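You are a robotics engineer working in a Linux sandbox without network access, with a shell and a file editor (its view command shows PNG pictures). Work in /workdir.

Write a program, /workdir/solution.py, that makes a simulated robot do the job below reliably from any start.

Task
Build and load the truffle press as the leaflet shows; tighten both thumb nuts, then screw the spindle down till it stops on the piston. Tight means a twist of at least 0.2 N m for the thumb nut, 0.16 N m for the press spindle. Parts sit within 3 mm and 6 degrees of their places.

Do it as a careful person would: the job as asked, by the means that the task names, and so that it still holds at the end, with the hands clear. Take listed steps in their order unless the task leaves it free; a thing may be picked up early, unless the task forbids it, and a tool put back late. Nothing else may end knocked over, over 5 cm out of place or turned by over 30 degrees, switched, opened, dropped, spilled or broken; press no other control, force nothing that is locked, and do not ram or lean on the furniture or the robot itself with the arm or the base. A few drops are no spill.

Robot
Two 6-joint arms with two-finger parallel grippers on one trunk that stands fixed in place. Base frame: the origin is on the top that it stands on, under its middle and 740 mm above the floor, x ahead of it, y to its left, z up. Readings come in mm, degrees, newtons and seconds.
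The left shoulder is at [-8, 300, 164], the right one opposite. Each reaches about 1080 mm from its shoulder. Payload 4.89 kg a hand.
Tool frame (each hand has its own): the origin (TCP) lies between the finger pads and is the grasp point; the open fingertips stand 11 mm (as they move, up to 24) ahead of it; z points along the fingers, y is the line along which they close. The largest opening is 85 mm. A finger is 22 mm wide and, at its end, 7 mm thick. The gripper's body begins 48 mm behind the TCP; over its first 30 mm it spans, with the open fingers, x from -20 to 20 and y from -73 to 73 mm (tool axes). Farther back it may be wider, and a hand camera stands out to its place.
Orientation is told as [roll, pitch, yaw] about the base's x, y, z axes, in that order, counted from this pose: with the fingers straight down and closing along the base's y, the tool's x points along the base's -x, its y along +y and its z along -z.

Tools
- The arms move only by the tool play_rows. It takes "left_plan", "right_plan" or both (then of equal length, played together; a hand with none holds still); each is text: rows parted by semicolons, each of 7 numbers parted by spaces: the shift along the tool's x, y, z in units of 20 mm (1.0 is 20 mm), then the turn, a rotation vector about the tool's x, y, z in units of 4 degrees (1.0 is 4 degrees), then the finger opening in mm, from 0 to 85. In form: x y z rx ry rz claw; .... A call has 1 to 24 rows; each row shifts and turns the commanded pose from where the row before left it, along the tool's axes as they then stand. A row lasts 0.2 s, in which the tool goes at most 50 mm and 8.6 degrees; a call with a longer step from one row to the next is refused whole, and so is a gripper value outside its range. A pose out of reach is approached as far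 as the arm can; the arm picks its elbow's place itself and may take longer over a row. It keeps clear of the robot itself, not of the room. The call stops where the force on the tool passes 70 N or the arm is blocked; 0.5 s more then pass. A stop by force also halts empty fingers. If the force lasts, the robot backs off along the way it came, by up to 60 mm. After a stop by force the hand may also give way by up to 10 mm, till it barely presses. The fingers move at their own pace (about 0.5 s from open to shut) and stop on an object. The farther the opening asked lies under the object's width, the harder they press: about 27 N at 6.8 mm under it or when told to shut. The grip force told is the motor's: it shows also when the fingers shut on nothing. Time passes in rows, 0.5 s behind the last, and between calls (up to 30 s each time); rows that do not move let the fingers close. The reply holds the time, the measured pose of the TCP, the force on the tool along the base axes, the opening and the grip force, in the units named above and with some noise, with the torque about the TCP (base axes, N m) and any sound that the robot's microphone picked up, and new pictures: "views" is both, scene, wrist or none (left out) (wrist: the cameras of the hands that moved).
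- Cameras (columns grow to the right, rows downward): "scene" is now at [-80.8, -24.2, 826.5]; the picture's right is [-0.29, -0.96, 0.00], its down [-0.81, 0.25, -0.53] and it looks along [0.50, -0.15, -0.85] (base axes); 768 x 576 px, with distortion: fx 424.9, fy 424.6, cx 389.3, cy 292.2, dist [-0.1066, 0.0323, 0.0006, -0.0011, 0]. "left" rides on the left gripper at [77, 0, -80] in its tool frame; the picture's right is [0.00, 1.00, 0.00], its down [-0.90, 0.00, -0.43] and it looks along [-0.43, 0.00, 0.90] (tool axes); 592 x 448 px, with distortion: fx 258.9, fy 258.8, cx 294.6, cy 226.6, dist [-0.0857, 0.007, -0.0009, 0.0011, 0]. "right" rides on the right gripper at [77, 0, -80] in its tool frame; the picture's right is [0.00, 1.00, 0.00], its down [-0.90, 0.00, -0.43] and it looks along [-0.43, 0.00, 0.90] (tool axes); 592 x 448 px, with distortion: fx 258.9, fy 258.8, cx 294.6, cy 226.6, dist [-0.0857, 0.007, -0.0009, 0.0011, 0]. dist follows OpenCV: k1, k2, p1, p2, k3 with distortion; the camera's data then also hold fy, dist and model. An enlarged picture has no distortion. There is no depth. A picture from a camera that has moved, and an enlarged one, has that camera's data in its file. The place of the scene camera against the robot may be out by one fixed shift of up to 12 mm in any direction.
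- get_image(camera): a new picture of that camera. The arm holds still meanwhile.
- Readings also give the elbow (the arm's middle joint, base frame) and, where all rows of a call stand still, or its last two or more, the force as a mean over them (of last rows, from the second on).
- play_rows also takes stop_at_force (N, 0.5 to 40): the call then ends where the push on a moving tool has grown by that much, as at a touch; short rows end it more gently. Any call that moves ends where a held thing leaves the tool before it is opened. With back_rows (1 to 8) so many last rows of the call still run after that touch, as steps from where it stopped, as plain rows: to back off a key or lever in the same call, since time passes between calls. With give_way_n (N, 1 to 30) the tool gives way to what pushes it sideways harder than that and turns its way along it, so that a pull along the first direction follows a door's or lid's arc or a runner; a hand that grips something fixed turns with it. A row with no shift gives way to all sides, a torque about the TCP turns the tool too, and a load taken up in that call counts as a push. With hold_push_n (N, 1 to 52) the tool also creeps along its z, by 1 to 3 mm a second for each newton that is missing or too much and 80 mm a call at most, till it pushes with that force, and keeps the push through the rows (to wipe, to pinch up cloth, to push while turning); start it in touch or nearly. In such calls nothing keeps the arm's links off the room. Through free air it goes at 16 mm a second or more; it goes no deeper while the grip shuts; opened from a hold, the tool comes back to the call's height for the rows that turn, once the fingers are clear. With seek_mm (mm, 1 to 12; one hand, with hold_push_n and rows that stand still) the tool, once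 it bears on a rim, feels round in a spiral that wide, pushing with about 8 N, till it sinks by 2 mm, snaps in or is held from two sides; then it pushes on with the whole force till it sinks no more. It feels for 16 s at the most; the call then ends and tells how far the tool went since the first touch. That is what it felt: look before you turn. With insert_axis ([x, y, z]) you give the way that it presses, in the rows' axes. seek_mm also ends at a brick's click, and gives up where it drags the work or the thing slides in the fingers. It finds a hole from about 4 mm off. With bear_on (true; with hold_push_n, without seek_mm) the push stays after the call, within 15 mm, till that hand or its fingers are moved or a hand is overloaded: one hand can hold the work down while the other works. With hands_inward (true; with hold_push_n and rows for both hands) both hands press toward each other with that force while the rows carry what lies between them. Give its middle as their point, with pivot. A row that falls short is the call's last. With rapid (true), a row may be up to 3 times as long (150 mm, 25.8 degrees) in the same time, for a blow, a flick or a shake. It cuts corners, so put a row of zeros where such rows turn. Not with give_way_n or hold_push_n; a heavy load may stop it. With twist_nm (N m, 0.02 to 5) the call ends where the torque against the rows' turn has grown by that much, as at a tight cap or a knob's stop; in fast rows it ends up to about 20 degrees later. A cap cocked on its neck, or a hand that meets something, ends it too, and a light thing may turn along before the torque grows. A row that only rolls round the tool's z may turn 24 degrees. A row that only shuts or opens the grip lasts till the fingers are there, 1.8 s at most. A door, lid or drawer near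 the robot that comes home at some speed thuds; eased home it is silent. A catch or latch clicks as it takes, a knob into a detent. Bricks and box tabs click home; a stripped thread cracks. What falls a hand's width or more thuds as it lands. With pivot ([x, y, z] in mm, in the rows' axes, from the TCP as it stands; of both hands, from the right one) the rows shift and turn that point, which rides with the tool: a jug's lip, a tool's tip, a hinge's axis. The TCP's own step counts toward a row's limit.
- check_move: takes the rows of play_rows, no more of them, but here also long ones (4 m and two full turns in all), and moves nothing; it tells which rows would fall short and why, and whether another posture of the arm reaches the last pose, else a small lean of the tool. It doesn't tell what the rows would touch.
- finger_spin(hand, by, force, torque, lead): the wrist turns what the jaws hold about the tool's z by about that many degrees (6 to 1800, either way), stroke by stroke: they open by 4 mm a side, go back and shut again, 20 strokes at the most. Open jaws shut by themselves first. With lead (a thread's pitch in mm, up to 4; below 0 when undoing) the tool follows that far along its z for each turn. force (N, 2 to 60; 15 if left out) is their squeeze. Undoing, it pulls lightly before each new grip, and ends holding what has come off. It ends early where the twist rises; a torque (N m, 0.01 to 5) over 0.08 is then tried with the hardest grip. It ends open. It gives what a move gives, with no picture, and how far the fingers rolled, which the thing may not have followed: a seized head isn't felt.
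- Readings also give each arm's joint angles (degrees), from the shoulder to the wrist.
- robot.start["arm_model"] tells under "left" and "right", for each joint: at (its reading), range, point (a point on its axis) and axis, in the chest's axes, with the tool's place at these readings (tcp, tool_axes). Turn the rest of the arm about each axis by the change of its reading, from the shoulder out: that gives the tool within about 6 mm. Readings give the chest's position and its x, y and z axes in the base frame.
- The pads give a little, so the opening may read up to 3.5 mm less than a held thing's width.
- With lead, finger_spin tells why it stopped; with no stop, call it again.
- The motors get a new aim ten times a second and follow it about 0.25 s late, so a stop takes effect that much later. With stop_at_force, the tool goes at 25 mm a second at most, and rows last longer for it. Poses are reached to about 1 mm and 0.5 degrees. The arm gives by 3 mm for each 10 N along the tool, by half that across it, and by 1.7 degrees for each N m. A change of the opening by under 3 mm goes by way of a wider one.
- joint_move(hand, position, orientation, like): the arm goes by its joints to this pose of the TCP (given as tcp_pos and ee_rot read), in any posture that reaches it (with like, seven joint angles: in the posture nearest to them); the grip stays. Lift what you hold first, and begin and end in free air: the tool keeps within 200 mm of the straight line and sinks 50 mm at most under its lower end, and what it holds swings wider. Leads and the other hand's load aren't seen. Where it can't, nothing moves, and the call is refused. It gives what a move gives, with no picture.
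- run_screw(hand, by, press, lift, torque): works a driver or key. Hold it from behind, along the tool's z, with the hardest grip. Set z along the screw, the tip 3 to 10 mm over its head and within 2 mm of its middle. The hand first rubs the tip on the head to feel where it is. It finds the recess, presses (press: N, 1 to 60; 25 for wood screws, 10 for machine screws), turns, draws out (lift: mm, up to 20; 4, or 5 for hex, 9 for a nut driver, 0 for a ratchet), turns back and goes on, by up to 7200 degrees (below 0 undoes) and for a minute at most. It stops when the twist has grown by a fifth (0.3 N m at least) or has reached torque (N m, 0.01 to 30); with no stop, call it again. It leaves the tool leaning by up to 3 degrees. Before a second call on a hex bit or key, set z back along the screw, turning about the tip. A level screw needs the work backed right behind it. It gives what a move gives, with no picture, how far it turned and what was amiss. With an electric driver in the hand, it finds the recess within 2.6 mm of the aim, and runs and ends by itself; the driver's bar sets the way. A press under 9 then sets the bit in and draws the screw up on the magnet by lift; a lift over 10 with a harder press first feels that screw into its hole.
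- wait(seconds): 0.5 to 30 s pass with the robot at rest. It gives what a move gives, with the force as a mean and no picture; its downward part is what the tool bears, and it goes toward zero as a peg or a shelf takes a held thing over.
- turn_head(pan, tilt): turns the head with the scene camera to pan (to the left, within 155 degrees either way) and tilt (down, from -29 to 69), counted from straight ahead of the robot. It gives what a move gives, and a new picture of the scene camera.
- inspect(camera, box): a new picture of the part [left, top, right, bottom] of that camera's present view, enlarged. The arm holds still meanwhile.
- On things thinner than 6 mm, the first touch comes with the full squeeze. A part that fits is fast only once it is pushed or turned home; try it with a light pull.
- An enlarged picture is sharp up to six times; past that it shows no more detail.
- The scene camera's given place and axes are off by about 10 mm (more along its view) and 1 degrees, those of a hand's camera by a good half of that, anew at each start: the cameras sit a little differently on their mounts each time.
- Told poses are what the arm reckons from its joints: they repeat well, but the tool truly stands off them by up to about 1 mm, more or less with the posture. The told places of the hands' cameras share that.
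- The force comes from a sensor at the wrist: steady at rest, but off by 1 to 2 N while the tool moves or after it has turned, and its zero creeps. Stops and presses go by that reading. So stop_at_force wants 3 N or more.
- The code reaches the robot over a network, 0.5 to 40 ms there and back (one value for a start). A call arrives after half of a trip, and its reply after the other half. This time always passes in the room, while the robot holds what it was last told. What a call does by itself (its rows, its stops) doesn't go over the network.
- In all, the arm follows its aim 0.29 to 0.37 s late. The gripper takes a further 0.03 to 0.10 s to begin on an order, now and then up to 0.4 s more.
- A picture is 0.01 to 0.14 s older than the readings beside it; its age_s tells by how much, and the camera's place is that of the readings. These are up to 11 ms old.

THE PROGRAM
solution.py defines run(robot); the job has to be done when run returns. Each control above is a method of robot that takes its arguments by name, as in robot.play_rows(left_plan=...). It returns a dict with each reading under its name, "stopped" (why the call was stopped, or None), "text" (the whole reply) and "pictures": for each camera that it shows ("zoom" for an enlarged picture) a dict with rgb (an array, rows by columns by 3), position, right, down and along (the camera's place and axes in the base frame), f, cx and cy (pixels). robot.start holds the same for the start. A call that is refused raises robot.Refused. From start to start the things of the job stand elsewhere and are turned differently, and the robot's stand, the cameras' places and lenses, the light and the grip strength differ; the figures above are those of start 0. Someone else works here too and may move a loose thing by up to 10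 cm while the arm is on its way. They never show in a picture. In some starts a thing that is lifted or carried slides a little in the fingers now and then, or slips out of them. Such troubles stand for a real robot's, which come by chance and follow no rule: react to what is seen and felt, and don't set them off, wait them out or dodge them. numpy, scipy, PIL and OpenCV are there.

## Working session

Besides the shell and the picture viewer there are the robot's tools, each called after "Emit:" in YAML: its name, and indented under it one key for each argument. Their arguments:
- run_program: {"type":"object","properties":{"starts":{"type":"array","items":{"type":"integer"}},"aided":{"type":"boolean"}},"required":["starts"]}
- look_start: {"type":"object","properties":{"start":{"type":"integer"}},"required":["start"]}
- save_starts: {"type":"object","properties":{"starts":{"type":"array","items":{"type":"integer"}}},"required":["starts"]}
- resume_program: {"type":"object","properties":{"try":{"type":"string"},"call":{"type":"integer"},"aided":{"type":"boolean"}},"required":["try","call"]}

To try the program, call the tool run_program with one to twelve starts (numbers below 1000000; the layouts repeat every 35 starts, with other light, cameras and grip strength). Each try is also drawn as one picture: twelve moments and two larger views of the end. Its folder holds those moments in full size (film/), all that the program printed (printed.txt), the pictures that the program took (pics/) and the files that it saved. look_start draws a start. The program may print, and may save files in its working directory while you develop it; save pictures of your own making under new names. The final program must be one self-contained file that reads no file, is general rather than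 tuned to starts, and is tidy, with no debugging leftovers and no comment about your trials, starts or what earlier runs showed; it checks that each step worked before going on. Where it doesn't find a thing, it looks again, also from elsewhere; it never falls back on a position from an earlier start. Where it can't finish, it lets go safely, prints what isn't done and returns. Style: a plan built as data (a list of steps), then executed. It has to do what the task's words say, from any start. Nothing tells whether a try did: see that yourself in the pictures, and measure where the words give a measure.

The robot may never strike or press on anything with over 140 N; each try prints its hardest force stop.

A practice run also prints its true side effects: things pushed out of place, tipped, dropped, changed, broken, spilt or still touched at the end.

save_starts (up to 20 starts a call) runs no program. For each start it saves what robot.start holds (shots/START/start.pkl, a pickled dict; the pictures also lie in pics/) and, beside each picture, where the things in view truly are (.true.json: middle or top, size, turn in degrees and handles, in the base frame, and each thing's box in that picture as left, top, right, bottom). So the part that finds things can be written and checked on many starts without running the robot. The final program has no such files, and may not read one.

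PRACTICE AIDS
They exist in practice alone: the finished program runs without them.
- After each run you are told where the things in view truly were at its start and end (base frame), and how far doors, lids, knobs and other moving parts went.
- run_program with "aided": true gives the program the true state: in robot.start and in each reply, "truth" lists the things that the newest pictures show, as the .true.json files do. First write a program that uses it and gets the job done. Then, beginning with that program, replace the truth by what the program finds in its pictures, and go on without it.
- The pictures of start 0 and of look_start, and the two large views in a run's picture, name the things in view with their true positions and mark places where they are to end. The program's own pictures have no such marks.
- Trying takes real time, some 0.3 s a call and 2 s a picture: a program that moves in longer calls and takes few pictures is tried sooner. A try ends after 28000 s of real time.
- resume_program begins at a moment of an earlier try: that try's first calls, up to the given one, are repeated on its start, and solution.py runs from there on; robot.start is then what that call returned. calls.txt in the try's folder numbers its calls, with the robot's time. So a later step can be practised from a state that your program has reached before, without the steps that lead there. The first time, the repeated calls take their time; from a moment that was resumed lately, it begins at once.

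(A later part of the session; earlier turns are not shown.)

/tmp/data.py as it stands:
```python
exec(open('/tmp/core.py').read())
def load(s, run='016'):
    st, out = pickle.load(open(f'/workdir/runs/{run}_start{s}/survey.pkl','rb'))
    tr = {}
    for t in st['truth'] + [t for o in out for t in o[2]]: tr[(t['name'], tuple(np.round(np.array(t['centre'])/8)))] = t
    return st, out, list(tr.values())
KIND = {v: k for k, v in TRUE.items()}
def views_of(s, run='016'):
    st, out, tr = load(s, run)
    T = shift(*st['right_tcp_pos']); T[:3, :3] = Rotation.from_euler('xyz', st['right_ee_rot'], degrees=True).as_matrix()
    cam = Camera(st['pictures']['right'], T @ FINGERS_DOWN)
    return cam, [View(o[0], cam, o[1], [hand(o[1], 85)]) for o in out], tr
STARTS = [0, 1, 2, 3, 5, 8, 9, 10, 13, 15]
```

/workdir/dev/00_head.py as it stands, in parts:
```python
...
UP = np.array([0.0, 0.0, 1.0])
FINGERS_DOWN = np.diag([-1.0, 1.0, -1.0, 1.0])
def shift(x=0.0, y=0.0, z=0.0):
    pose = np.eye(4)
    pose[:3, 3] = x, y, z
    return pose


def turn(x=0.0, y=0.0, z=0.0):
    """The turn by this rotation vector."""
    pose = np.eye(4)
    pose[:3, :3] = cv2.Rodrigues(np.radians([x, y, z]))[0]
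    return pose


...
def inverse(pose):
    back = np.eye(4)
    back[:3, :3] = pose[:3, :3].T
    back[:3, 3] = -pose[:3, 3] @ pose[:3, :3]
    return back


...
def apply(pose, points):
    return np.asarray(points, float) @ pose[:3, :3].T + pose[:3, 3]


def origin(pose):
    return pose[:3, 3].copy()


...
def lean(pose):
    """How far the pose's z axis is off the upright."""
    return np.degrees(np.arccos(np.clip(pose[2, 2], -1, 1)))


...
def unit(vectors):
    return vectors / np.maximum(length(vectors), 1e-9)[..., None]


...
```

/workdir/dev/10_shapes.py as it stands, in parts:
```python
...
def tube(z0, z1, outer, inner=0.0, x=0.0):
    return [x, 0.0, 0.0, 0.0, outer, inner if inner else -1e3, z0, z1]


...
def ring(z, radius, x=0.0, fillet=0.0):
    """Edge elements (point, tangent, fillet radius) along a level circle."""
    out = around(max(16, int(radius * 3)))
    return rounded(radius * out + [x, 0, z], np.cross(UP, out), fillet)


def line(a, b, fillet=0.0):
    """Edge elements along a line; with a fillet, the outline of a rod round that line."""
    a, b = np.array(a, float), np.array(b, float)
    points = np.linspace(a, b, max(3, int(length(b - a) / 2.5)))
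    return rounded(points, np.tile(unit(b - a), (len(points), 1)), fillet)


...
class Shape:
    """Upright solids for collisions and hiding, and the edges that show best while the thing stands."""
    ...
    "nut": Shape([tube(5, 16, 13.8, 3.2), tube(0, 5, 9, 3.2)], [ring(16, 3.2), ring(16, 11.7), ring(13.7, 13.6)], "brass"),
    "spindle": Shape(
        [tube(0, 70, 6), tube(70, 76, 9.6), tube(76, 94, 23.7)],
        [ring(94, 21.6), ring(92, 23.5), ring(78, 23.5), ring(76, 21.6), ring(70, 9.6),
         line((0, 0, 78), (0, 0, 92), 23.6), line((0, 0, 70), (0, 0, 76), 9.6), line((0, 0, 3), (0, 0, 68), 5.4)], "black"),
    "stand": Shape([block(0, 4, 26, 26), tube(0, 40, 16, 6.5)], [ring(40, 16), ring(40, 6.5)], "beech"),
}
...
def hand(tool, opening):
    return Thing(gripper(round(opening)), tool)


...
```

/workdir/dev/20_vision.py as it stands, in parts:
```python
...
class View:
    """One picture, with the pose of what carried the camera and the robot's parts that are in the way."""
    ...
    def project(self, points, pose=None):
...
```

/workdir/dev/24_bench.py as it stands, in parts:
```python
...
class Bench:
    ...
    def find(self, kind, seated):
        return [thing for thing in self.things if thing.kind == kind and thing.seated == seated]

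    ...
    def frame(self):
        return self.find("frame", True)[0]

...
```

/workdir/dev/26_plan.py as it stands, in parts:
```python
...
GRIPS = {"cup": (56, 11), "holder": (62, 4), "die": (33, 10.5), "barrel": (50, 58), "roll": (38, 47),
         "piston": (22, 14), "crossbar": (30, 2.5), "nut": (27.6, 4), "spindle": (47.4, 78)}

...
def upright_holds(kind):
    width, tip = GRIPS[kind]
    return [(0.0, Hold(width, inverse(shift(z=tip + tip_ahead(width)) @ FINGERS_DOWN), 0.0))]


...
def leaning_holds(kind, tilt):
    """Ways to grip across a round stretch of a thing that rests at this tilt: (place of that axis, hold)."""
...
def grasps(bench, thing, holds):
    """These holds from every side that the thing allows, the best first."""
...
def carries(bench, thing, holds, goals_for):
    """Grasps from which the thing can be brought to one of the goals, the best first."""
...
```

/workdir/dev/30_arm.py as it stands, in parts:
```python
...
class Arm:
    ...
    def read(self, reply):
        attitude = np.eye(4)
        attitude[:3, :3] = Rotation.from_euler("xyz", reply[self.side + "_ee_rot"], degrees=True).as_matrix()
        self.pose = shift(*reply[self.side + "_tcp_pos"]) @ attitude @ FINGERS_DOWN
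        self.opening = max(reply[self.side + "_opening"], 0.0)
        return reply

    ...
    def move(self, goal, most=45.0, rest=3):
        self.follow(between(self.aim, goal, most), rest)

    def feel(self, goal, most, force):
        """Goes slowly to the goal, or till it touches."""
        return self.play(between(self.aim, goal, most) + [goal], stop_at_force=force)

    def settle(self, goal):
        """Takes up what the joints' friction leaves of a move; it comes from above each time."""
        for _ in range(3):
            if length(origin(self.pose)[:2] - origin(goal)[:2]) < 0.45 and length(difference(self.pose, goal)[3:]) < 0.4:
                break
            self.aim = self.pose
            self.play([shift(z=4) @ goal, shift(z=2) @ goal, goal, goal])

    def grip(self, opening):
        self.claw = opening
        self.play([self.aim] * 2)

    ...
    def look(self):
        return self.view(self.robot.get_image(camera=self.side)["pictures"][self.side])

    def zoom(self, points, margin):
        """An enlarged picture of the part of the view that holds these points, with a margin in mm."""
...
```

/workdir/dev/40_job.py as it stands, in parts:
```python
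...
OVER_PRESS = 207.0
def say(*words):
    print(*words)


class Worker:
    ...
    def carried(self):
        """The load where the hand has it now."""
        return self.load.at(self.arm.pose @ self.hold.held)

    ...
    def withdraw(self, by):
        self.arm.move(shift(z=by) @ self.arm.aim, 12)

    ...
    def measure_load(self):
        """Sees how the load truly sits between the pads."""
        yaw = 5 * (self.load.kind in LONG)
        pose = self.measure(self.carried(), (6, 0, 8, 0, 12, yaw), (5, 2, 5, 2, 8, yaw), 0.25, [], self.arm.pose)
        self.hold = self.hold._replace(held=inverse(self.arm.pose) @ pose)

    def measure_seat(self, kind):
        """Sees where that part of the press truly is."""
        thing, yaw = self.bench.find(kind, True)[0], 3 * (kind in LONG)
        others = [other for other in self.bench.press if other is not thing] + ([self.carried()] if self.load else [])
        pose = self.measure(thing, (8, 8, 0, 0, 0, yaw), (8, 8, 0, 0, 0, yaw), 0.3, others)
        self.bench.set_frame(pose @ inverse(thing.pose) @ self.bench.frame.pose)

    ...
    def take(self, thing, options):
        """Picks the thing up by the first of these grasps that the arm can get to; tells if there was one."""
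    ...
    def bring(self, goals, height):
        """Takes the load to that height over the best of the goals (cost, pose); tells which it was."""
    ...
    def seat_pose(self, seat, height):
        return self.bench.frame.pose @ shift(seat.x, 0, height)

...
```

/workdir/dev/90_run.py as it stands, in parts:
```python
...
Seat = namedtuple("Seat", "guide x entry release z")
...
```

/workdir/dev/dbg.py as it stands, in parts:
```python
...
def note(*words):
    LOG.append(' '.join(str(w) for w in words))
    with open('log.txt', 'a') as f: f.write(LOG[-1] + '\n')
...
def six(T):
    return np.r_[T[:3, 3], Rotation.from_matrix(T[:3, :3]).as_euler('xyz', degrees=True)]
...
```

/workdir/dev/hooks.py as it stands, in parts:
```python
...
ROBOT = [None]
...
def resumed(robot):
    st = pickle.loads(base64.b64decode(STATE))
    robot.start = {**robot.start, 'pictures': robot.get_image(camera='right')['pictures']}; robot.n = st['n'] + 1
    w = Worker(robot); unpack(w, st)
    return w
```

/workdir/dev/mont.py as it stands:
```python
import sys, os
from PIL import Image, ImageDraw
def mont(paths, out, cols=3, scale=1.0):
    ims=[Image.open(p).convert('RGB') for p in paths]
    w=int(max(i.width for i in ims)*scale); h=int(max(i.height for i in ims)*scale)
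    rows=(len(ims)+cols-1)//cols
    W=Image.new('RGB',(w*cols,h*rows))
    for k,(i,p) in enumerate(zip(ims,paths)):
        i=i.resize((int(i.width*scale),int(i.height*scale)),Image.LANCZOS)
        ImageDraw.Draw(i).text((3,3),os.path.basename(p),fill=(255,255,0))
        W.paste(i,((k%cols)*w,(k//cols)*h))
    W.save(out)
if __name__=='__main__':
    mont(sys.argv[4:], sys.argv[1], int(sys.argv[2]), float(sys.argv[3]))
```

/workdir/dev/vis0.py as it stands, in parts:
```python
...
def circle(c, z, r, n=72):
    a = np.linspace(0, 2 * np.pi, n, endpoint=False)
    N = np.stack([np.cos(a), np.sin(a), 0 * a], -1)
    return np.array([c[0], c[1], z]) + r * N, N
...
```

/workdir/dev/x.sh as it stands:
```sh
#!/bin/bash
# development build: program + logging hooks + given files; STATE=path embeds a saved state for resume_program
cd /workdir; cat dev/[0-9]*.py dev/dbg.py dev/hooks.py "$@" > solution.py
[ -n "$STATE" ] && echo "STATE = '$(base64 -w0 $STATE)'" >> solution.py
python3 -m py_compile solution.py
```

```bash
cd /workdir; cut -c1-330 runs/019_start4/log.txt | sed -n '151,215p' | sed 's/stopped in row/SIR/; s/the commanded pose now lies.*//' | grep -v "play_r2 \|play_r7 " | cut -c1-420; grep -n "finger" runs/019_start4/log.txt | cut -c150-700
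```

```text
   FIT[208] crossbar inhand s0.82 d[ 0.68  0.42  0.27  0.11  0.07 -0.37] at [ 388.87 -255.35  206.73   -0.21    0.17   90.27] err [-0.16 -0.33 -0.27] true tilt 0 yaw -90.0
   FIT[209] frame s0.84 d[-0.09  0.14  0.    0.    0.   -0.05] at [ 389.45 -254.7     0.      0.      0.     90.06] err [-0.55  0.3   0.  ] true tilt 0 yaw -90.0
  [210] 325.3 play_r1  [389.9 -254.0 226.1] [0.3 -0.2 89.4] F[3.2 -0.5 -1.9] M[0.07 0.38 0.09] o30.0 g37.4 
  [211] 326.7 play_r4  [389.8 -253.9 219.8] [0.3 -0.2 89.4] F[2.8 -0.1 -1.6] M[0.02 0.34 0.1] o30.0 g38.2 
  [212] 330.9 play_r19 {'stop_at_force': 8} [389.7 -254.0 191.8] [0.3 -0.2 89.4] F[-0.3 0.3 -2.2] M[-0.05 -0.06 0.0] o30.0 g37.6 SIR 19 (right hand): TOUCH; 
   FIT[215] crossbar s0.85 d[ 0.06  0.18  0.31 -0.09  0.11 -0.26] at [ 389.28 -254.64  166.31   -0.09    0.11   89.79] err [-0.73 -0.62  0.31] true tilt 0 yaw -90.0
== [215] t=334.1 done: crossbar on the posts
  [218] 339.9 play_r22  [398.7 -435.0 102.3] [0.1 -0.1 0.0] F[-2.8 0.5 -0.3] M[-0.06 -0.35 -0.08] o49.2 g0.0 
   FIT[219] nut s0.90 d[0.34 0.62 0.   0.   0.   0.  ] at [ 399.3  -434.12    0.      0.      0.      0.  ] err [ 0.3  -0.12  0.  ] true tilt 0 yaw 101.0
  [221] 343.4 play_r9 {'stop_at_force': 6} [399.9 -434.2 26.6] [0.1 -0.1 0.0] F[-0.4 0.1 0.7] M[-0.01 -0.06 0.0] o49.2 g0.0 
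  [225] 350.1 play_r24  [389.9 -307.2 233.1] [0.0 -0.2 90.1] F[3.1 -1.2 -0.3] M[0.17 0.36 0.06] o27.6 g37.5 
   FIT[226] nut inhand s0.91 d[ 0.81  0.11 -0.27 -1.01 -0.72  0.  ] at [ 389.32 -307.58  206.38    1.01   -0.92   90.09] err [-0.54  0.29 -0.62] true tilt 2 yaw -169.0
   FIT[227] crossbar s0.88 d[ 0.33  0.25  0.    0.    0.   -0.22] at [ 389.2  -254.37  166.      0.      0.     89.84] err [-0.8  -0.37  0.  ] true tilt 0 yaw -90.0
  [228] 351.2 play_r1  [389.5 -305.5 226.3] [-1.1 0.8 90.1] F[2.9 -0.7 0.0] M[0.1 0.35 0.07] o27.6 g37.8 
  [229] 352.3 play_r3  [389.7 -305.5 220.9] [-1.1 0.7 90.1] F[3.0 -0.9 -0.2] M[0.12 0.36 0.07] o27.6 g38.0 
  [230] 353.7 play_r4  [388.4 -305.9 220.2] [-1.1 0.7 90.1] F[3.0 -0.5 -0.5] M[0.07 0.37 0.05] o27.6 g38.3 
  [231] 355.1 play_r4  [389.2 -305.2 221.1] [-1.1 0.7 90.1] F[2.9 -0.9 -0.4] M[0.12 0.35 0.05] o27.6 g37.4 
  [232] 357.3 play_r8 {'stop_at_force': 8} [389.3 -306.0 211.8] [-1.1 0.8 90.1] F[-0.1 -0.5 0.0] M[0.03 0.06 -0.01] o27.1 g37.8 SIR 8 (right hand): TOUCH; 
  [233] 421.6 finger1 {'by': 1500 'force': 15 'torque': 0.3 'lead': 0.8} [389.3 -307.2 207.1] [0.9 0.3 -150.2] F[-7.0 1.0 0.4] M[-0.12 -0.84 -0.16] o40.8 g0.0 fingers rolled: 1140.0 | strokes: 7
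  [234] 482.9 finger1 {'by': 1500 'force': 15 'torque': 0.3 'lead': 0.8} [388.3 -307.9 204.7] [1.1 0.1 -150.0] F[-7.0 1.3 0.1] M[-0.16 -0.85 -0.16] o40.8 g0.0 fingers rolled: 900.0 | strokes: 6
  [235] 506.1 finger1 {'by': 1500 'force': 15 'torque': 0.3 'lead': 0.8} [388.8 -307.3 204.3] [0.0 -1.1 -72.3] F[-5.6 0.5 -0.3] M[-0.05 -0.68 -0.11] o40.8 g0.0 fingers rolled: 130.0 | strokes: 3 | stopped: the twist at the wrist rose to the torque asked for
   FIT[237] nut s0.89 d[-0.48 -0.17  1.34 -0.05 -0.42  0.  ] at [ 389.22 -306.85  181.34   -0.05   -0.42   89.84] err [0.22 1.1  1.34] true tilt 0 yaw 152.0
== [237] t=508.1 done: first thumb nut tight
  [240] 514.5 play_r24  [344.6 -367.2 219.7] [0.0 -0.1 79.9] F[-0.3 -0.3 -0.6] M[0.05 -0.04 0.01] o49.9 g0.0 
   FIT[242] nut s0.94 d[-0.35  0.27  0.    0.    0.    0.  ] at [ 344.52 -366.74    0.      0.      0.     -0.05] err [-0.48  0.26  0.  ] true tilt 0 yaw 104.0
  [244] 520.2 play_r10 {'stop_at_force': 6} [344.5 -367.1 26.5] [0.0 -0.1 79.9] F[0.1 0.2 0.7] M[-0.03 0.0 0.01] o49.9 g0.0 
  [248] 526.5 play_r19  [389.1 -202.1 233.7] [0.1 -0.1 89.8] F[0.3 0.3 -0.3] M[-0.03 0.02 0.0] o28.1 g37.8 
   FIT[249] nut inhand s0.91 d[ 0.11 -0.01 -0.84 -1.62 -0.14  0.  ] at [ 388.3  -202.1   207.56    1.72   -0.24   89.8 ] err [-0.46 -0.13  0.55] true tilt 2 yaw 114.0
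   FIT[250] crossbar s0.69 d[-1.58  0.16  0.    0.    0.   -0.21] at [ 389.03 -255.94  166.      0.      0.     89.63] err [-0.97  0.06  0.  ] true tilt 0 yaw -90.0
  [251] 527.6 play_r1  [389.1 -203.9 225.4] [-1.7 0.2 89.8] F[-0.4 0.7 -0.2] M[-0.09 -0.07 0.01] o28.1 g37.9 
  [252] 528.8 play_r3  [389.1 -203.9 219.7] [-1.7 0.2 89.8] F[-0.1 0.5 0.3] M[-0.07 -0.02 0.02] o28.1 g38.0 
  [253] 530.9 play_r8 {'stop_at_force': 8} [388.4 -203.6 211.5] [-1.7 0.1 89.7] F[0.0 0.0 -0.1] M[0.08 0.04 -0.02] o28.1 g37.3 SIR 8 (right hand): TOUCH; 
  [254] 593.8 finger1 {'by': 1500 'force': 15 'torque': 0.3 'lead': 0.8} [388.4 -203.9 207.2] [1.0 1.2 -140.2] F[-6.8 0.7 -1.2] M[-0.1 -0.82 -0.19] o42.0 g0.0 fingers rolled: 1130.0 | strokes: 7
  [255] 653.1 finger1 {'by': 1500 'force': 15 'torque': 0.3 'lead': 0.8} [387.7 -204.0 205.1] [0.4 0.4 -140.3] F[-7.0 0.4 -0.8] M[-0.06 -0.85 -0.18] o40.8 g0.1 fingers rolled: 900.0 | strokes: 6
  [256] 676.9 finger1 {'by': 1500 'force': 15 'torque': 0.3 'lead': 0.8} [388.2 -202.9 204.4] [0.1 -0.4 -60.6] F[-5.2 0.7 -0.6] M[-0.09 -0.63 -0.14] o41.2 g0.0 fingers rolled: 130.0 | strokes: 3 | stopped: the twist at the wrist rose to the torque asked for
   FIT[258] nut s0.78 d[ 1.    0.78  0.43 -0.27  0.58  0.  ] at [ 388.6  -202.94  180.43   -0.27    0.58   89.63] err [0.56 0.14 0.43] true tilt 0 yaw 74.0
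== [258] t=678.9 done: second thumb nut tight
6] o40.8 g0.0 fingers rolled: 1140.0 | strokes: 7
6] o40.8 g0.0 fingers rolled: 900.0 | strokes: 6
11] o40.8 g0.0 fingers rolled: 130.0 | strokes: 3 | stopped: the twist at the wrist rose to the torque asked for
9] o42.0 g0.0 fingers rolled: 1130.0 | strokes: 7
18] o40.8 g0.1 fingers rolled: 900.0 | strokes: 6
14] o41.2 g0.0 fingers rolled: 130.0 | strokes: 3 | stopped: the twist at the wrist rose to the torque asked for
```

```bash
cd /workdir; cat > dev/e12.py <<'EOF'
def tr(name):
    for t in ROBOT[0].truth:
        if t['name'] == name: note('   TRUTH', {k: v for k, v in t.items() if k not in ('box',)})
def work(robot):
    w = resumed(robot)
    seat = Seat("crossbar", 0, 180, 176, 158)
    goals = [(0, w.seat_pose(seat, seat.release) @ turn(z=spin)) for spin in range(0, 360, 10)]
    thing = w.bench.find('spindle', False)[0]
    holds = []
    for x, h in leaning_holds('spindle', 77):
        l = lean(inverse(h.held) @ FINGERS_DOWN)
        rod = apply(h.held, [0, 0, 0])
        note('hold', round(l), rod, round(h.cost, 1))
        if rod[0] > 0: holds.append((x, h._replace(cost=h.cost + max(l - 25, 0) / 4)))
    options = carries(w.bench, thing, holds, lambda hold: goals)
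    for g in options[:8]: note('opt', round(g.cost, 1), round(lean(inverse(g.hold.held) @ FINGERS_DOWN)), six(g.tool @ FINGERS_DOWN), g.opening)
    note(w.take(thing, options))
    goal = inverse(w.bench.frame.pose) @ w.bring(goals, OVER_PRESS - seat.release)
    w.measure_load(); tr('press spindle')
    w.measure_seat('crossbar')
    part = w.bench.frame.pose @ goal
    tool = part @ inverse(w.hold.held)
    entry = shift(z=seat.entry - seat.release + 6) @ tool
    w.arm.move(entry, 5)
    w.measure_load(); tr('press spindle')
    w.measure_seat('crossbar')
    part = w.bench.frame.pose @ goal
    tool = part @ inverse(w.hold.held)
    w.arm.move(shift(z=8) @ tool, 3)
    w.arm.settle(shift(z=8) @ tool)
    w.arm.feel(shift(z=-12) @ tool, 1.5, 5)
    note('tip', six(w.carried().pose))
    w.measure_load(); tr('press spindle')
    pickle.dump((w.hold.width, w.hold.held), open('hold.pkl', 'wb'))
    say('touch')
    robot.get_image(camera='scene')
EOF
STATE=runs/019_start0/state281.pkl dev/x.sh dev/e12.py
```

```text
(no output)
```

Emit:
resume_program:
  try: "019_start0"
  call: 281
  aided: true

```text
start 0: the program ran to its end; ended at 787 s after 21 calls; force stops 0; side effects: pp screw is still touched; picture: runs/020_start0/film.png
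truly, at the start (base frame, mm): press frame middle [390.0, -255.0, 95.0], turned -90.0 degrees; catch cup middle [151.0, -152.0, 13.0], turned 70.0 degrees; die holder middle [375.0, -77.0, 9.0], turned -14.0 degrees; brass die middle [179.0, -250.0, 8.0], turned -42.0 degrees; press barrel middle [522.0, -171.0, 40.0], turned 106.0 degrees; chilled paste roll middle [482.0, -272.0, 29.0], turned -120.0 degrees; press piston middle [285.0, -214.0, 12.0], turned -15.0 degrees; press crossbar middle [222.0, -376.0, 7.0], turned 51.0 degrees; thumb nut middle [494.0, -511.0, 8.0], turned 49.0 degrees; thumb nut middle [335.0, -498.0, 8.0], turned 156.0 degrees; press spindle middle [362.0, -401.0, 16.0], turned -33.0 degrees; fountain auger middle [450.0, 35.0, 88.0], turned -90.0 degrees; auger holder middle [450.0, 35.0, 30.0], turned -90.0 degrees; small white board middle [523.0, -70.0, 2.0], turned -90.0 degrees; leaflet middle [698.0, -223.0, 133.0], turned -90.0 degrees; fountain tower middle [428.0, 135.0, 70.0], turned -90.0 degrees
truly, at the end (base frame, mm): press frame middle [389.0, -255.0, 95.0], turned -90.0 degrees; catch cup middle [389.0, -254.0, 29.0], turned 153.0 degrees; die holder middle [390.0, -255.0, 65.0], turned -90.0 degrees; press barrel middle [390.0, -254.0, 104.0], turned -164.0 degrees; chilled paste roll middle [391.0, -253.0, 105.0], turned 126.0 degrees; press piston middle [391.0, -254.0, 146.0], turned 75.0 degrees; press crossbar middle [389.0, -254.0, 173.0], turned 91.0 degrees; thumb nut middle [389.0, -203.0, 188.0], turned -135.0 degrees; thumb nut middle [390.0, -307.0, 188.0], turned 124.0 degrees; press spindle middle [389.0, -255.0, 220.0], turned 177.0 degrees; spindle holder middle [460.0, -425.0, 20.0], turned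 -90.0 degrees; fountain base middle [353.0, 270.0, 41.0], turned -90.0 degrees; small white board middle [523.0, -70.0, 2.0], turned -90.0 degrees; fountain auger middle [450.0, 35.0, 88.0], turned -90.0 degrees; leaflet middle [698.0, -223.0, 133.0], turned -90.0 degrees; auger holder middle [450.0, 35.0, 30.0], turned -90.0 degrees
[301] touch
cpu 4 steps 0
```

```bash
cd /workdir; cut -c1-300 runs/020_start0/log.txt | sed 's/stopped in row/SIR/; s/the commanded pose now lies.*//'; ls runs/020_start0 runs/020_start0/pics; python3 dev/mont.py /tmp/m.png 3 0.8 runs/020_start0/v*.jpg
```

```text
hold 147 [-48.29   0.   -65.29] 6.7
hold 137 [-59.97   0.   -56.17] 5.9
hold 127 [-65.88   0.   -41.15] 5.1
hold 127 [ 65.88   0.   -41.15] 5.1
hold 117 [-75.74   0.   -30.59] 4.3
hold 117 [ 75.74   0.   -30.59] 4.3
hold 107 [-81.29   0.   -16.85] 3.5
hold 107 [ 81.29   0.   -16.85] 3.5
hold 97 [-84.37   0.    -2.36] 2.7
hold 97 [84.37  0.   -2.36] 2.7
hold 87 [-84.88   0.    12.45] 1.8
hold 87 [84.88  0.   12.45] 1.8
hold 77 [-82.82   0.    27.12] 1.0
hold 77 [82.82  0.   27.12] 1.0
hold 67 [-78.24   0.    41.21] 1.8
hold 67 [78.24  0.   41.21] 1.8
hold 57 [-73.29   0.    56.29] 2.6
hold 57 [73.29  0.   56.29] 2.6
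hold 47 [-60.17   0.    63.97] 3.5
hold 47 [60.17  0.   63.97] 3.5
hold 37 [-49.15   0.    73.88] 4.2
hold 37 [49.15  0.   73.88] 4.2
hold 27 [-36.59   0.    79.74] 5.1
hold 27 [36.59  0.   79.74] 5.1
hold 17 [22.85  0.   83.29] 5.9
hold 7 [10.36  0.   90.37] 6.8
opt 15.1 67 [ 338.51 -432.28   31.86   -0.27   10.67 -124.89] 69.4
opt 15.4 77 [ 339.3  -431.14   32.     -0.26    0.67 -124.84] 69.4
opt 17.6 87 [ 340.09 -430.     31.9    -0.26   -9.33 -124.8 ] 69.4
opt 21.8 97 [ 340.86 -428.89   31.55   -0.28  -19.33 -124.75] 69.4
  [285] 763.3 play_r20  [337.7 -432.2 107.2] [-0.2 10.5 -124.6] F[4.4 4.1 -3.0] M[-0.75 0.48 0.43] o69.0 g0.0 
   FIT[286] spindle s0.72 d[ 3.59 -2.59  1.44 -1.23 -2.02 -0.  ] at [ 388.51 -366.5     3.61   76.44   -0.19  -36.81] err [-0.79 -2.13 -1.36] true tilt 77 yaw -33.0
  [287] 765.7 play_r2  [338.4 -433.2 63.5] [-0.1 9.5 -126.7] F[4.4 3.6 -3.2] M[-0.69 0.48 0.43] o69.0 g0.0 
  [288] 768.4 play_r10 {'stop_at_force': 6} [338.5 -434.0 31.9] [0.0 9.5 -126.7] F[-0.3 0.8 -0.5] M[-0.09 -0.05 -0.03] o69.0 g0.0 
  [289] 770.3 play_r2  [338.6 -434.1 32.0] [0.0 9.5 -126.7] F[-0.1 0.9 -0.2] M[-0.11 -0.02 -0.02] o46.0 g26.6 
True
  [292] 776.0 play_r24  [349.2 -313.2 295.2] [41.4 1.7 -15.0] F[-1.3 -3.4 1.7] M[0.2 -0.03 -0.18] o46.0 g26.8 
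  [293] 780.2 play_r18  [387.7 -262.8 295.4] [0.3 -67.1 69.8] F[-2.3 -6.1 7.5] M[-0.49 0.33 -0.27] o46.0 g26.1 
   FIT[294] spindle inhand s0.60 d[-0.18  0.04  1.64 -0.07  1.16  0.  ] at [ 389.94 -255.82  206.68    1.06   -0.15  160.14] err [0.22 2.   2.68] true tilt 1 yaw 176.0
   TRUTH {'name': 'press spindle', 'centre': [390.0, -257.0, 251.0], 'size': [48.0, 48.0, 94.0], 'yaw': 176.0, 'tilt': 1, 'foot_top_z': [204.0, 299.0]}
   FIT[295] crossbar s0.76 d[0.87 0.46 0.   0.   0.   0.58] at [ 389.15 -254.38  166.      0.      0.     90.8 ] err [-0.85 -0.38  0.  ] true tilt 0 yaw 91.0
  [296] 783.0 play_r8  [386.1 -263.4 274.5] [0.5 -68.1 70.2] F[-1.8 -6.0 7.4] M[-0.51 0.35 -0.21] o46.0 g26.7 
   FIT[297] spindle inhand s0.57 d[ 0.6   0.26 -0.89  0.17 -0.32  0.  ] at [ 388.37 -255.37  185.75   -0.27   -0.15  160.57] err [-0.71  1.42  2.75] true tilt 0 yaw 177.0
   TRUTH {'name': 'press spindle', 'centre': [389.0, -257.0, 230.0], 'size': [48.0, 48.0, 94.0], 'yaw': 177.0, 'tilt': 0, 'foot_top_z': [183.0, 278.0]}
   FIT[298] crossbar s0.72 d[-0.06  0.37  0.    0.    0.   -0.07] at [ 388.78 -254.45  166.      0.      0.     90.73] err [-1.22 -0.45  0.  ] true tilt 0 yaw 91.0
  [299] 785.0 play_r4  [386.5 -262.2 272.9] [0.5 -68.1 70.2] F[-1.4 -6.4 7.6] M[-0.51 0.37 -0.14] o46.0 g26.6 
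  [300] 787.2 play_r15 {'stop_at_force': 5} [387.0 -261.0 264.5] [0.5 -67.8 70.2] F[3.2 6.4 -3.3] M[-0.12 0.01 -0.06] o45.6 g26.4 SIR 8 (right hand): TOUCH; 
tip [ 389.11 -253.41  175.71    0.03   -0.15  160.57]
   FIT[301] spindle inhand s0.61 d[ 0.43  0.1  -0.52  0.11 -0.27 -0.  ] at [ 389.02 -253.62  175.54   -0.24   -0.11  160.47] err [-0.09  1.21  2.54] true tilt 0 yaw 177.0
   TRUTH {'name': 'press spindle', 'centre': [389.0, -255.0, 220.0], 'size': [48.0, 48.0, 94.0], 'yaw': 177.0, 'tilt': 0, 'foot_top_z': [173.0, 267.0]}
== [301] t=787.2 touch
runs/020_start0:
calls.txt
film
film.png
fits.pkl
hold.pkl
log.txt
pics
printed.txt
solution.py
state301.pkl
v286_spindle.jpg
v294_spindle.jpg
v295_crossbar.jpg
v297_spindle.jpg
v298_crossbar.jpg
v301_spindle.jpg

runs/020_start0/pics:
325_zoom.json
325_zoom.png
326_right.json
326_right.png
330_zoom.json
330_zoom.png
339_zoom.json
339_zoom.png
340_zoom.json
340_zoom.png
342_zoom.json
342_zoom.png
343_zoom.json
343_zoom.png
346_zoom.json
346_zoom.png
347_scene.json
347_scene.png
```

View /tmp/m.png

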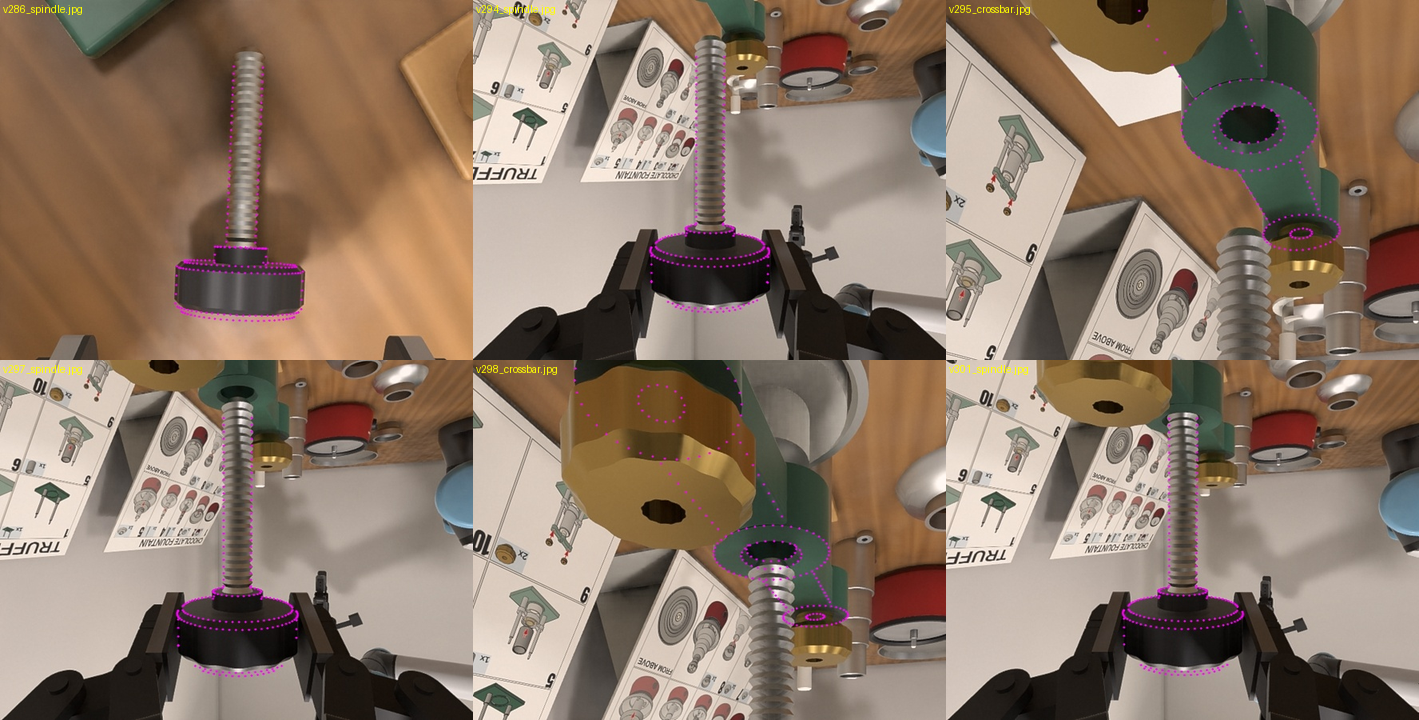

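```bash
cd /workdir; cat /tmp/core.py
cat > /tmp/fl.py <<'EOF'
exec(open('/tmp/core.py').read())
def load_fits(path):
    out = []
    with open(path, 'rb') as f:
        while True:
            try: out.append(pickle.load(f))
            except EOFError: break
    return out
class Cam: pass
def mkview(v):
    cam = Cam(); cam.mount, cam.error = v['mount'], v['error'].copy()
    pic = dict(v['pic']); pic['rgb'] = cv2.imdecode(v['png'], 1)
    return View(pic, cam, v['tool'], [hand(v['tool'], min(v['opening'], 85))])
EOF
cat > /tmp/s1.py <<'EOF'
exec(open('/tmp/fl.py').read())
F = load_fits('/workdir/runs/020_start0/fits.pkl')
ims = []
for f in (F[0], F[1]):
    v = mkview(f['view']); T = f['found']
    im = cv2.resize(v.rgb, None, fx=2.4, fy=2.4, interpolation=cv2.INTER_CUBIC)
    eye = apply(inverse(T), origin(v.pose)); side = unit(np.cross(UP, eye))
    for z in range(-4, 98, 2):
        for r in (6, 10, 24):
            if r == 24 and z < 72 or r == 10 and not 64 < z < 80: continue
            u = v.project(apply(T, side * r + z * UP)) * 2.4 + 0.7
            cv2.circle(im, tuple(int(round(c)) for c in u), 2 if z % 10 else 4, (255, 0, 255), -1)
    ims.append(im[:, 400:1100])
cv2.imwrite('/tmp/m.png', np.hstack(ims)[..., ::-1])
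EOF
python3 /tmp/s1.py
```

```text
import glob, pickle
for f in sorted(glob.glob('/workdir/dev/[0-9]*.py')): exec(compile(open(f).read(), f, 'exec'))
exec(open('/workdir/dev/dbg.py').read())
```

View /tmp/m.png

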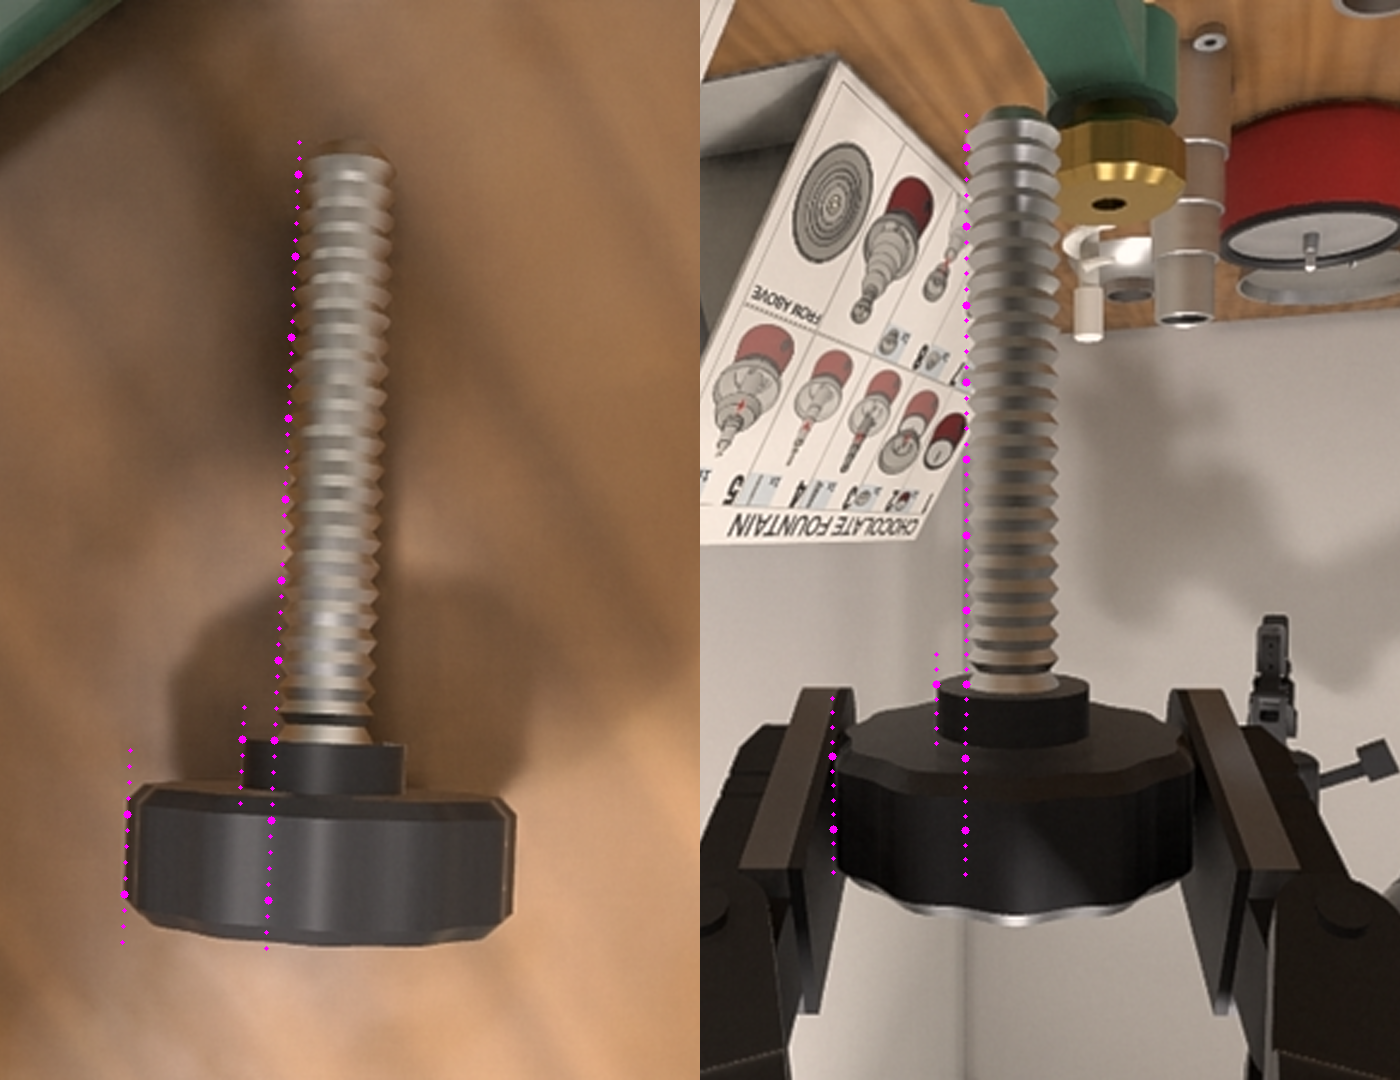

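```bash
cd /workdir; python3 - <<'EOF'
import re
p='dev/10_shapes.py'; s=open(p).read()
old=s[s.index('    "spindle": Shape('):s.index('    "stand": Shape(')]
new='''    "spindle": Shape(
        [tube(0, 72, 6), tube(72, 78, 9.8), tube(78, 95, 23.6)],
        [ring(95, 21.3), ring(93, 23.5), ring(80.5, 23.5), ring(78, 21.3), ring(72, 9.8),
         line((0, 0, 81), (0, 0, 93), 23.6), line((0, 0, 72), (0, 0, 78), 9.8), line((0, 0, 5), (0, 0, 70), 5.4)], "black"),
'''
s=s.replace(old,new); open(p,'w').write(s)
p='dev/26_plan.py'; s=open(p).read(); s=s.replace('"spindle": (47.4, 78)','"spindle": (47, 79)'); open(p,'w').write(s)
EOF
cat > dev/e13.py <<'EOF'
def tr(name):
    for t in ROBOT[0].truth:
        if t['name'] == name: note('   TRUTH', {k: v for k, v in t.items() if k not in ('box', 'size', 'name')})
def work(robot):
    w = resumed(robot)
    thing = w.bench.find('spindle', False)[0]
    thing.pose = w.bench.frame.pose @ shift(z=173)
    w.arm.grip(58)
    w.arm.zoom(thing.skin, 10); tr('press spindle')
    w.withdraw(45)
    w.arm.zoom(thing.skin, 10); tr('press spindle')
    options = grasps(w.bench, thing, upright_holds('spindle'))
    note(w.take(thing, options)); w.arm.look(); tr('press spindle')
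    for _ in range(3):
        r = w.arm.read(robot.finger_spin(hand='right', by=900, force=15, torque=0.25, lead=3))
        w.arm.aim, w.arm.claw = w.arm.pose, w.arm.opening
        w.arm.look(); tr('press spindle')
        if r['stopped']: break
    say('spun')
EOF
STATE=runs/020_start0/state301.pkl dev/x.sh dev/e13.py
```

```text
(no output)
```

Emit:
resume_program:
  try: "020_start0"
  call: 301
  aided: true

```text
start 0: the program ran to its end; ended at 930 s after 17 calls; force stops 0; side effects: none; picture: runs/021_start0/film.png
truly, at the start (base frame, mm): press frame middle [390.0, -255.0, 95.0], turned -90.0 degrees; catch cup middle [151.0, -152.0, 13.0], turned 70.0 degrees; die holder middle [375.0, -77.0, 9.0], turned -14.0 degrees; brass die middle [179.0, -250.0, 8.0], turned -42.0 degrees; press barrel middle [522.0, -171.0, 40.0], turned 106.0 degrees; chilled paste roll middle [482.0, -272.0, 29.0], turned -120.0 degrees; press piston middle [285.0, -214.0, 12.0], turned -15.0 degrees; press crossbar middle [222.0, -376.0, 7.0], turned 51.0 degrees; thumb nut middle [494.0, -511.0, 8.0], turned 49.0 degrees; thumb nut middle [335.0, -498.0, 8.0], turned 156.0 degrees; press spindle middle [362.0, -401.0, 16.0], turned -33.0 degrees; fountain auger middle [450.0, 35.0, 88.0], turned -90.0 degrees; auger holder middle [450.0, 35.0, 30.0], turned -90.0 degrees; small white board middle [523.0, -70.0, 2.0], turned -90.0 degrees; leaflet middle [698.0, -223.0, 133.0], turned -90.0 degrees; fountain tower middle [428.0, 135.0, 70.0], turned -90.0 degrees
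truly, at the end (base frame, mm): press frame middle [389.0, -255.0, 95.0], turned -90.0 degrees; catch cup middle [389.0, -254.0, 29.0], turned 153.0 degrees; die holder middle [390.0, -255.0, 65.0], turned -90.0 degrees; press barrel middle [390.0, -254.0, 104.0], turned -164.0 degrees; press piston middle [391.0, -254.0, 146.0], turned 75.0 degrees; press crossbar middle [389.0, -254.0, 173.0], turned 91.0 degrees; thumb nut middle [389.0, -203.0, 188.0], turned -135.0 degrees; thumb nut middle [390.0, -307.0, 188.0], turned 125.0 degrees; press spindle middle [389.0, -254.0, 205.0], turned 179.0 degrees; spindle holder middle [460.0, -425.0, 20.0], turned -90.0 degrees; fountain base middle [353.0, 270.0, 41.0], turned -90.0 degrees; fountain auger middle [450.0, 35.0, 88.0], turned -90.0 degrees; small white board middle [523.0, -70.0, 2.0], turned -90.0 degrees; leaflet middle [698.0, -223.0, 133.0], turned -90.0 degrees; auger holder middle [450.0, 35.0, 30.0], turned -90.0 degrees; medium fountain tier middle [325.0, 45.0, 15.0], turned -90.0 degrees
[318] spun
cpu 1 steps 0
```

```bash
cd /workdir; cat > dev/l.sh <<'EOF'
#!/bin/bash
# compact log: dev/l.sh RUN_startS [width]
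sed 's/stopped in row/SIR/; s/the commanded pose now lies.*//; s/the twist at the wrist rose to the torque asked for/TORQUE/; s/(right hand)//; s/  */ /g' /workdir/runs/$1/log.txt | cut -c1-${2:-260}
EOF
chmod +x dev/l.sh; dev/l.sh 021_start0 330
```

```text
 [303] 788.9 play_r2 [387.3 -260.5 264.4] [0.5 -67.7 70.2] F[-0.1 0.3 0.1] M[-0.03 0.0 -0.03] o58.1 g0.1 
 TRUTH {'centre': [390.0, -254.0, 220.0], 'yaw': 177.0, 'tilt': 0, 'foot_top_z': [173.0, 267.0]}
 [305] 791.0 play_r7 [386.2 -262.7 310.1] [0.5 -67.7 70.2] F[0.2 0.4 -0.1] M[-0.01 0.0 -0.02] o58.1 g0.1 
 TRUTH {'centre': [390.0, -254.0, 220.0], 'yaw': 177.0, 'tilt': 0, 'foot_top_z': [173.0, 267.0]}
 [309] 795.9 play_r20 [388.3 -255.1 347.5] [-0.1 0.1 90.8] F[-2.6 2.9 -4.8] M[-0.4 -0.36 -0.12] o68.6 g0.1 
 FIT[310] spindle s0.55 d[-0.66 0.23 0. 0. 0. 0. ] at [ 388.56 -255.11 173. 0. 0. 90.73] err [-1.44 -0.98 0.5 ] true tilt 0 yaw 177.0
 [311] 797.2 play_r2 [388.5 -255.8 305.5] [0.0 0.1 90.8] F[-1.6 2.6 -5.2] M[-0.35 -0.23 -0.12] o68.6 g0.0 
 [312] 799.6 play_r9 {'stop_at_force': 6} [388.5 -255.8 272.9] [-0.1 0.1 90.8] F[-0.1 0.3 -0.1] M[-0.06 0.0 -0.02] o68.6 g0.0 
 [313] 801.6 play_r2 [389.3 -255.5 273.5] [-0.2 0.1 90.8] F[3.0 -0.5 1.1] M[-0.04 0.23 -0.01] o47.2 g27.1 
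True
 TRUTH {'centre': [389.0, -254.0, 220.0], 'yaw': 177.0, 'tilt': 0, 'foot_top_z': [173.0, 267.0]}
 [315] 856.7 finger1 {'by': 900 'force': 15 'torque': 0.25 'lead': 3} [389.4 -254.2 267.3] [-0.2 -0.3 -88.6] F[2.9 4.5 -2.8] M[-0.84 0.33 0.31] o70.6 g0.0 fingers rolled: 900.0 | strokes: 6
 TRUTH {'centre': [390.0, -254.0, 213.0], 'yaw': -3.0, 'tilt': 0, 'foot_top_z': [166.0, 260.0]}
 [317] 929.6 finger1 {'by': 900 'force': 15 'torque': 0.25 'lead': 3} [389.0 -253.9 260.8] [-0.8 0.3 -25.6] F[1.9 3.1 -2.3] M[-0.58 0.24 0.21] o70.6 g0.1 fingers rolled: 848.0 | strokes: 7 | stopped: TORQUE
 TRUTH {'centre': [389.0, -254.0, 205.0], 'yaw': 179.0, 'tilt': 0, 'foot_top_z': [158.0, 252.0]}
== [318] t=929.6 spun
```

```bash
cd /workdir
cp /tmp/fl.py /tmp/core.py /tmp/data.py dev/ 2>/dev/null; python3 dev/mont.py /tmp/m.png 5 0.55 $(ls runs/019_start{0,2,4,8,9}/v*_roll.jpg); grep -h "FIT.* roll" runs/019_start{0,2,4,8,9}/log.txt | sed 's/  */ /g'
```

```text
 FIT[154] roll s0.63 d[ 1.58 -0.18 2.9 -1.08 2.08 0. ] at [ 484.39 -272.17 5.91 -0.94 0.58 -0.02] err [2.85 0.31 5.9 ] true tilt 0 yaw -120.0
 FIT[162] roll inhand s0.77 d[ 2.91 0.5 2.58 0.48 -4.34 -0. ] at [ 390.71 -252.63 204.05 -0.58 -4.14 89.83] err [-0.59 -2.56 2.99] true tilt 1 yaw 120.0
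 FIT[171] roll s0.78 d[ 0.88 0.52 -1.42 1.16 1.23 2.16] at [ 389.27 -253.67 74.58 1.18 1.21 92.19] err [-1.16 0.13 -1.43] true tilt 0 yaw 126.0
 FIT[152] roll s0.40 d[-1.55 -1.29 0.49 -0.33 -0.49 0. ] at [555.97 -28.32 1.19 -3.2 -2.37 0.07] err [ 1.93 3.3 -1.88] true tilt 12 yaw 50.0
 FIT[159] roll inhand s0.41 d[ 5.25 0.14 -0.13 0.76 -11.36 0. ] at [ 401.43 -237.24 208.12 -0.77 -11.26 76.88] err [-1.2 4.49 -1.41] true tilt 9 yaw 128.0
 FIT[170] roll inhand s0.62 d[ 5.52 0.67 -4.56 0.7 -4.01 -0. ] at [ 398.16 -245.42 210.29 -0.37 -3.86 76.55] err [-1.44 -2.12 5.24] true tilt 4 yaw 127.0
 FIT[185] roll inhand s0.74 d[-0.09 0.12 0.16 0.17 -0.75 -0. ] at [ 398.8 -246.28 204.18 -0.15 -0.81 75.47] err [-1.33 -2.5 5.17] true tilt 4 yaw 126.0
 FIT[239] roll s0.72 d[-1.13 0.9 3.3 1.19 -2.53 -0. ] at [413.24 -50.54 5.71 0.21 -3.53 0.03] err [-1.38 0.35 5.66] true tilt 0 yaw 50.0
 FIT[246] roll inhand s0.74 d[ 3.98 0.3 1.98 -0.22 -2.6 -0. ] at [ 400. -246.2 205.03 0.12 -2.7 76.6 ] err [-1.22 -2.38 4.01] true tilt 4 yaw 127.0
 FIT[255] roll s0.74 d[ 0.39 1.76 -1.3 1.71 1.16 1.78] at [ 397.12 -243.6 74.7 1.73 1.14 78.38] err [-1.87 0.95 -1.33] true tilt 0 yaw 121.0
 FIT[146] roll s0.74 d[-0.97 1.6 3.56 -0.59 -0.84 0. ] at [609.62 -10.6 5.08 -1.25 -1.95 0.02] err [-1.2 1.03 5.06] true tilt 0 yaw -107.0
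 FIT[154] roll inhand s0.78 d[ 5.12 0.61 1.82 0.54 -4.1 -0. ] at [ 390.34 -254.93 205.1 -0.54 -4.3 89.82] err [-0.94 -3.94 4.03] true tilt 2 yaw 22.0
 FIT[163] roll s0.77 d[ 1.04 0.81 -1.62 1.28 1.27 2.25] at [ 388.55 -253.82 74.38 1.31 1.25 92.37] err [-1.83 -0. -1.64] true tilt 0 yaw 24.0
 FIT[193] roll s0.64 d[-2.24 -0.89 2.36 -0.3 1.45 -0. ] at [517.73 -13.83 3.75 -5.27 -0.12 -0.06] err [-0.17 -0.17 1.62] true tilt 8 yaw -23.0
 FIT[201] roll inhand s0.76 d[ 3.21 0.37 -0.55 -0.06 -2.4 0. ] at [ 389.83 -254.52 207.25 -0.14 -2.5 -49.89] err [-0.83 1.37 2.23] true tilt 3 yaw -173.0
 FIT[210] roll s0.79 d[ 2.66 1.17 8.93 -0.34 0.53 -0.09] at [ 389.29 -253.16 84.93 -0.34 0.53 89.87] err [-2.88 4.28 8.93] true tilt 0 yaw -170.0
 FIT[136] roll s0.66 d[-1.44 -1.89 4.74 2.25 0.59 -0. ] at [475.22 -72.96 11.07 1.82 -0.72 0.01] err [-0.98 -3.88 7.06] true tilt 0 yaw 93.0
 FIT[179] roll s0.54 d[ 0.01 -1.68 1.32 -0.05 0.33 0. ] at [482.38 -71.33 7.24 -0.43 -1.85 0. ] err [ 0.61 -2.11 3.23] true tilt 0 yaw 93.0
 FIT[186] roll inhand s0.60 d[-4.88 0.5 7.59 0.06 -0.87 0. ] at [ 341.02 -249.07 200.06 0.04 -0.87 90.2 ] err [ 0.04 2.65 -2.94] true tilt 2 yaw 63.0
 FIT[196] roll s0.73 d[-1.06 2.96 -0.7 1.44 2.61 0.56] at [ 337.56 -254.66 75.3 1.45 2.6 90.58] err [-1.72 -0.17 -0.75] true tilt 0 yaw 72.0
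```

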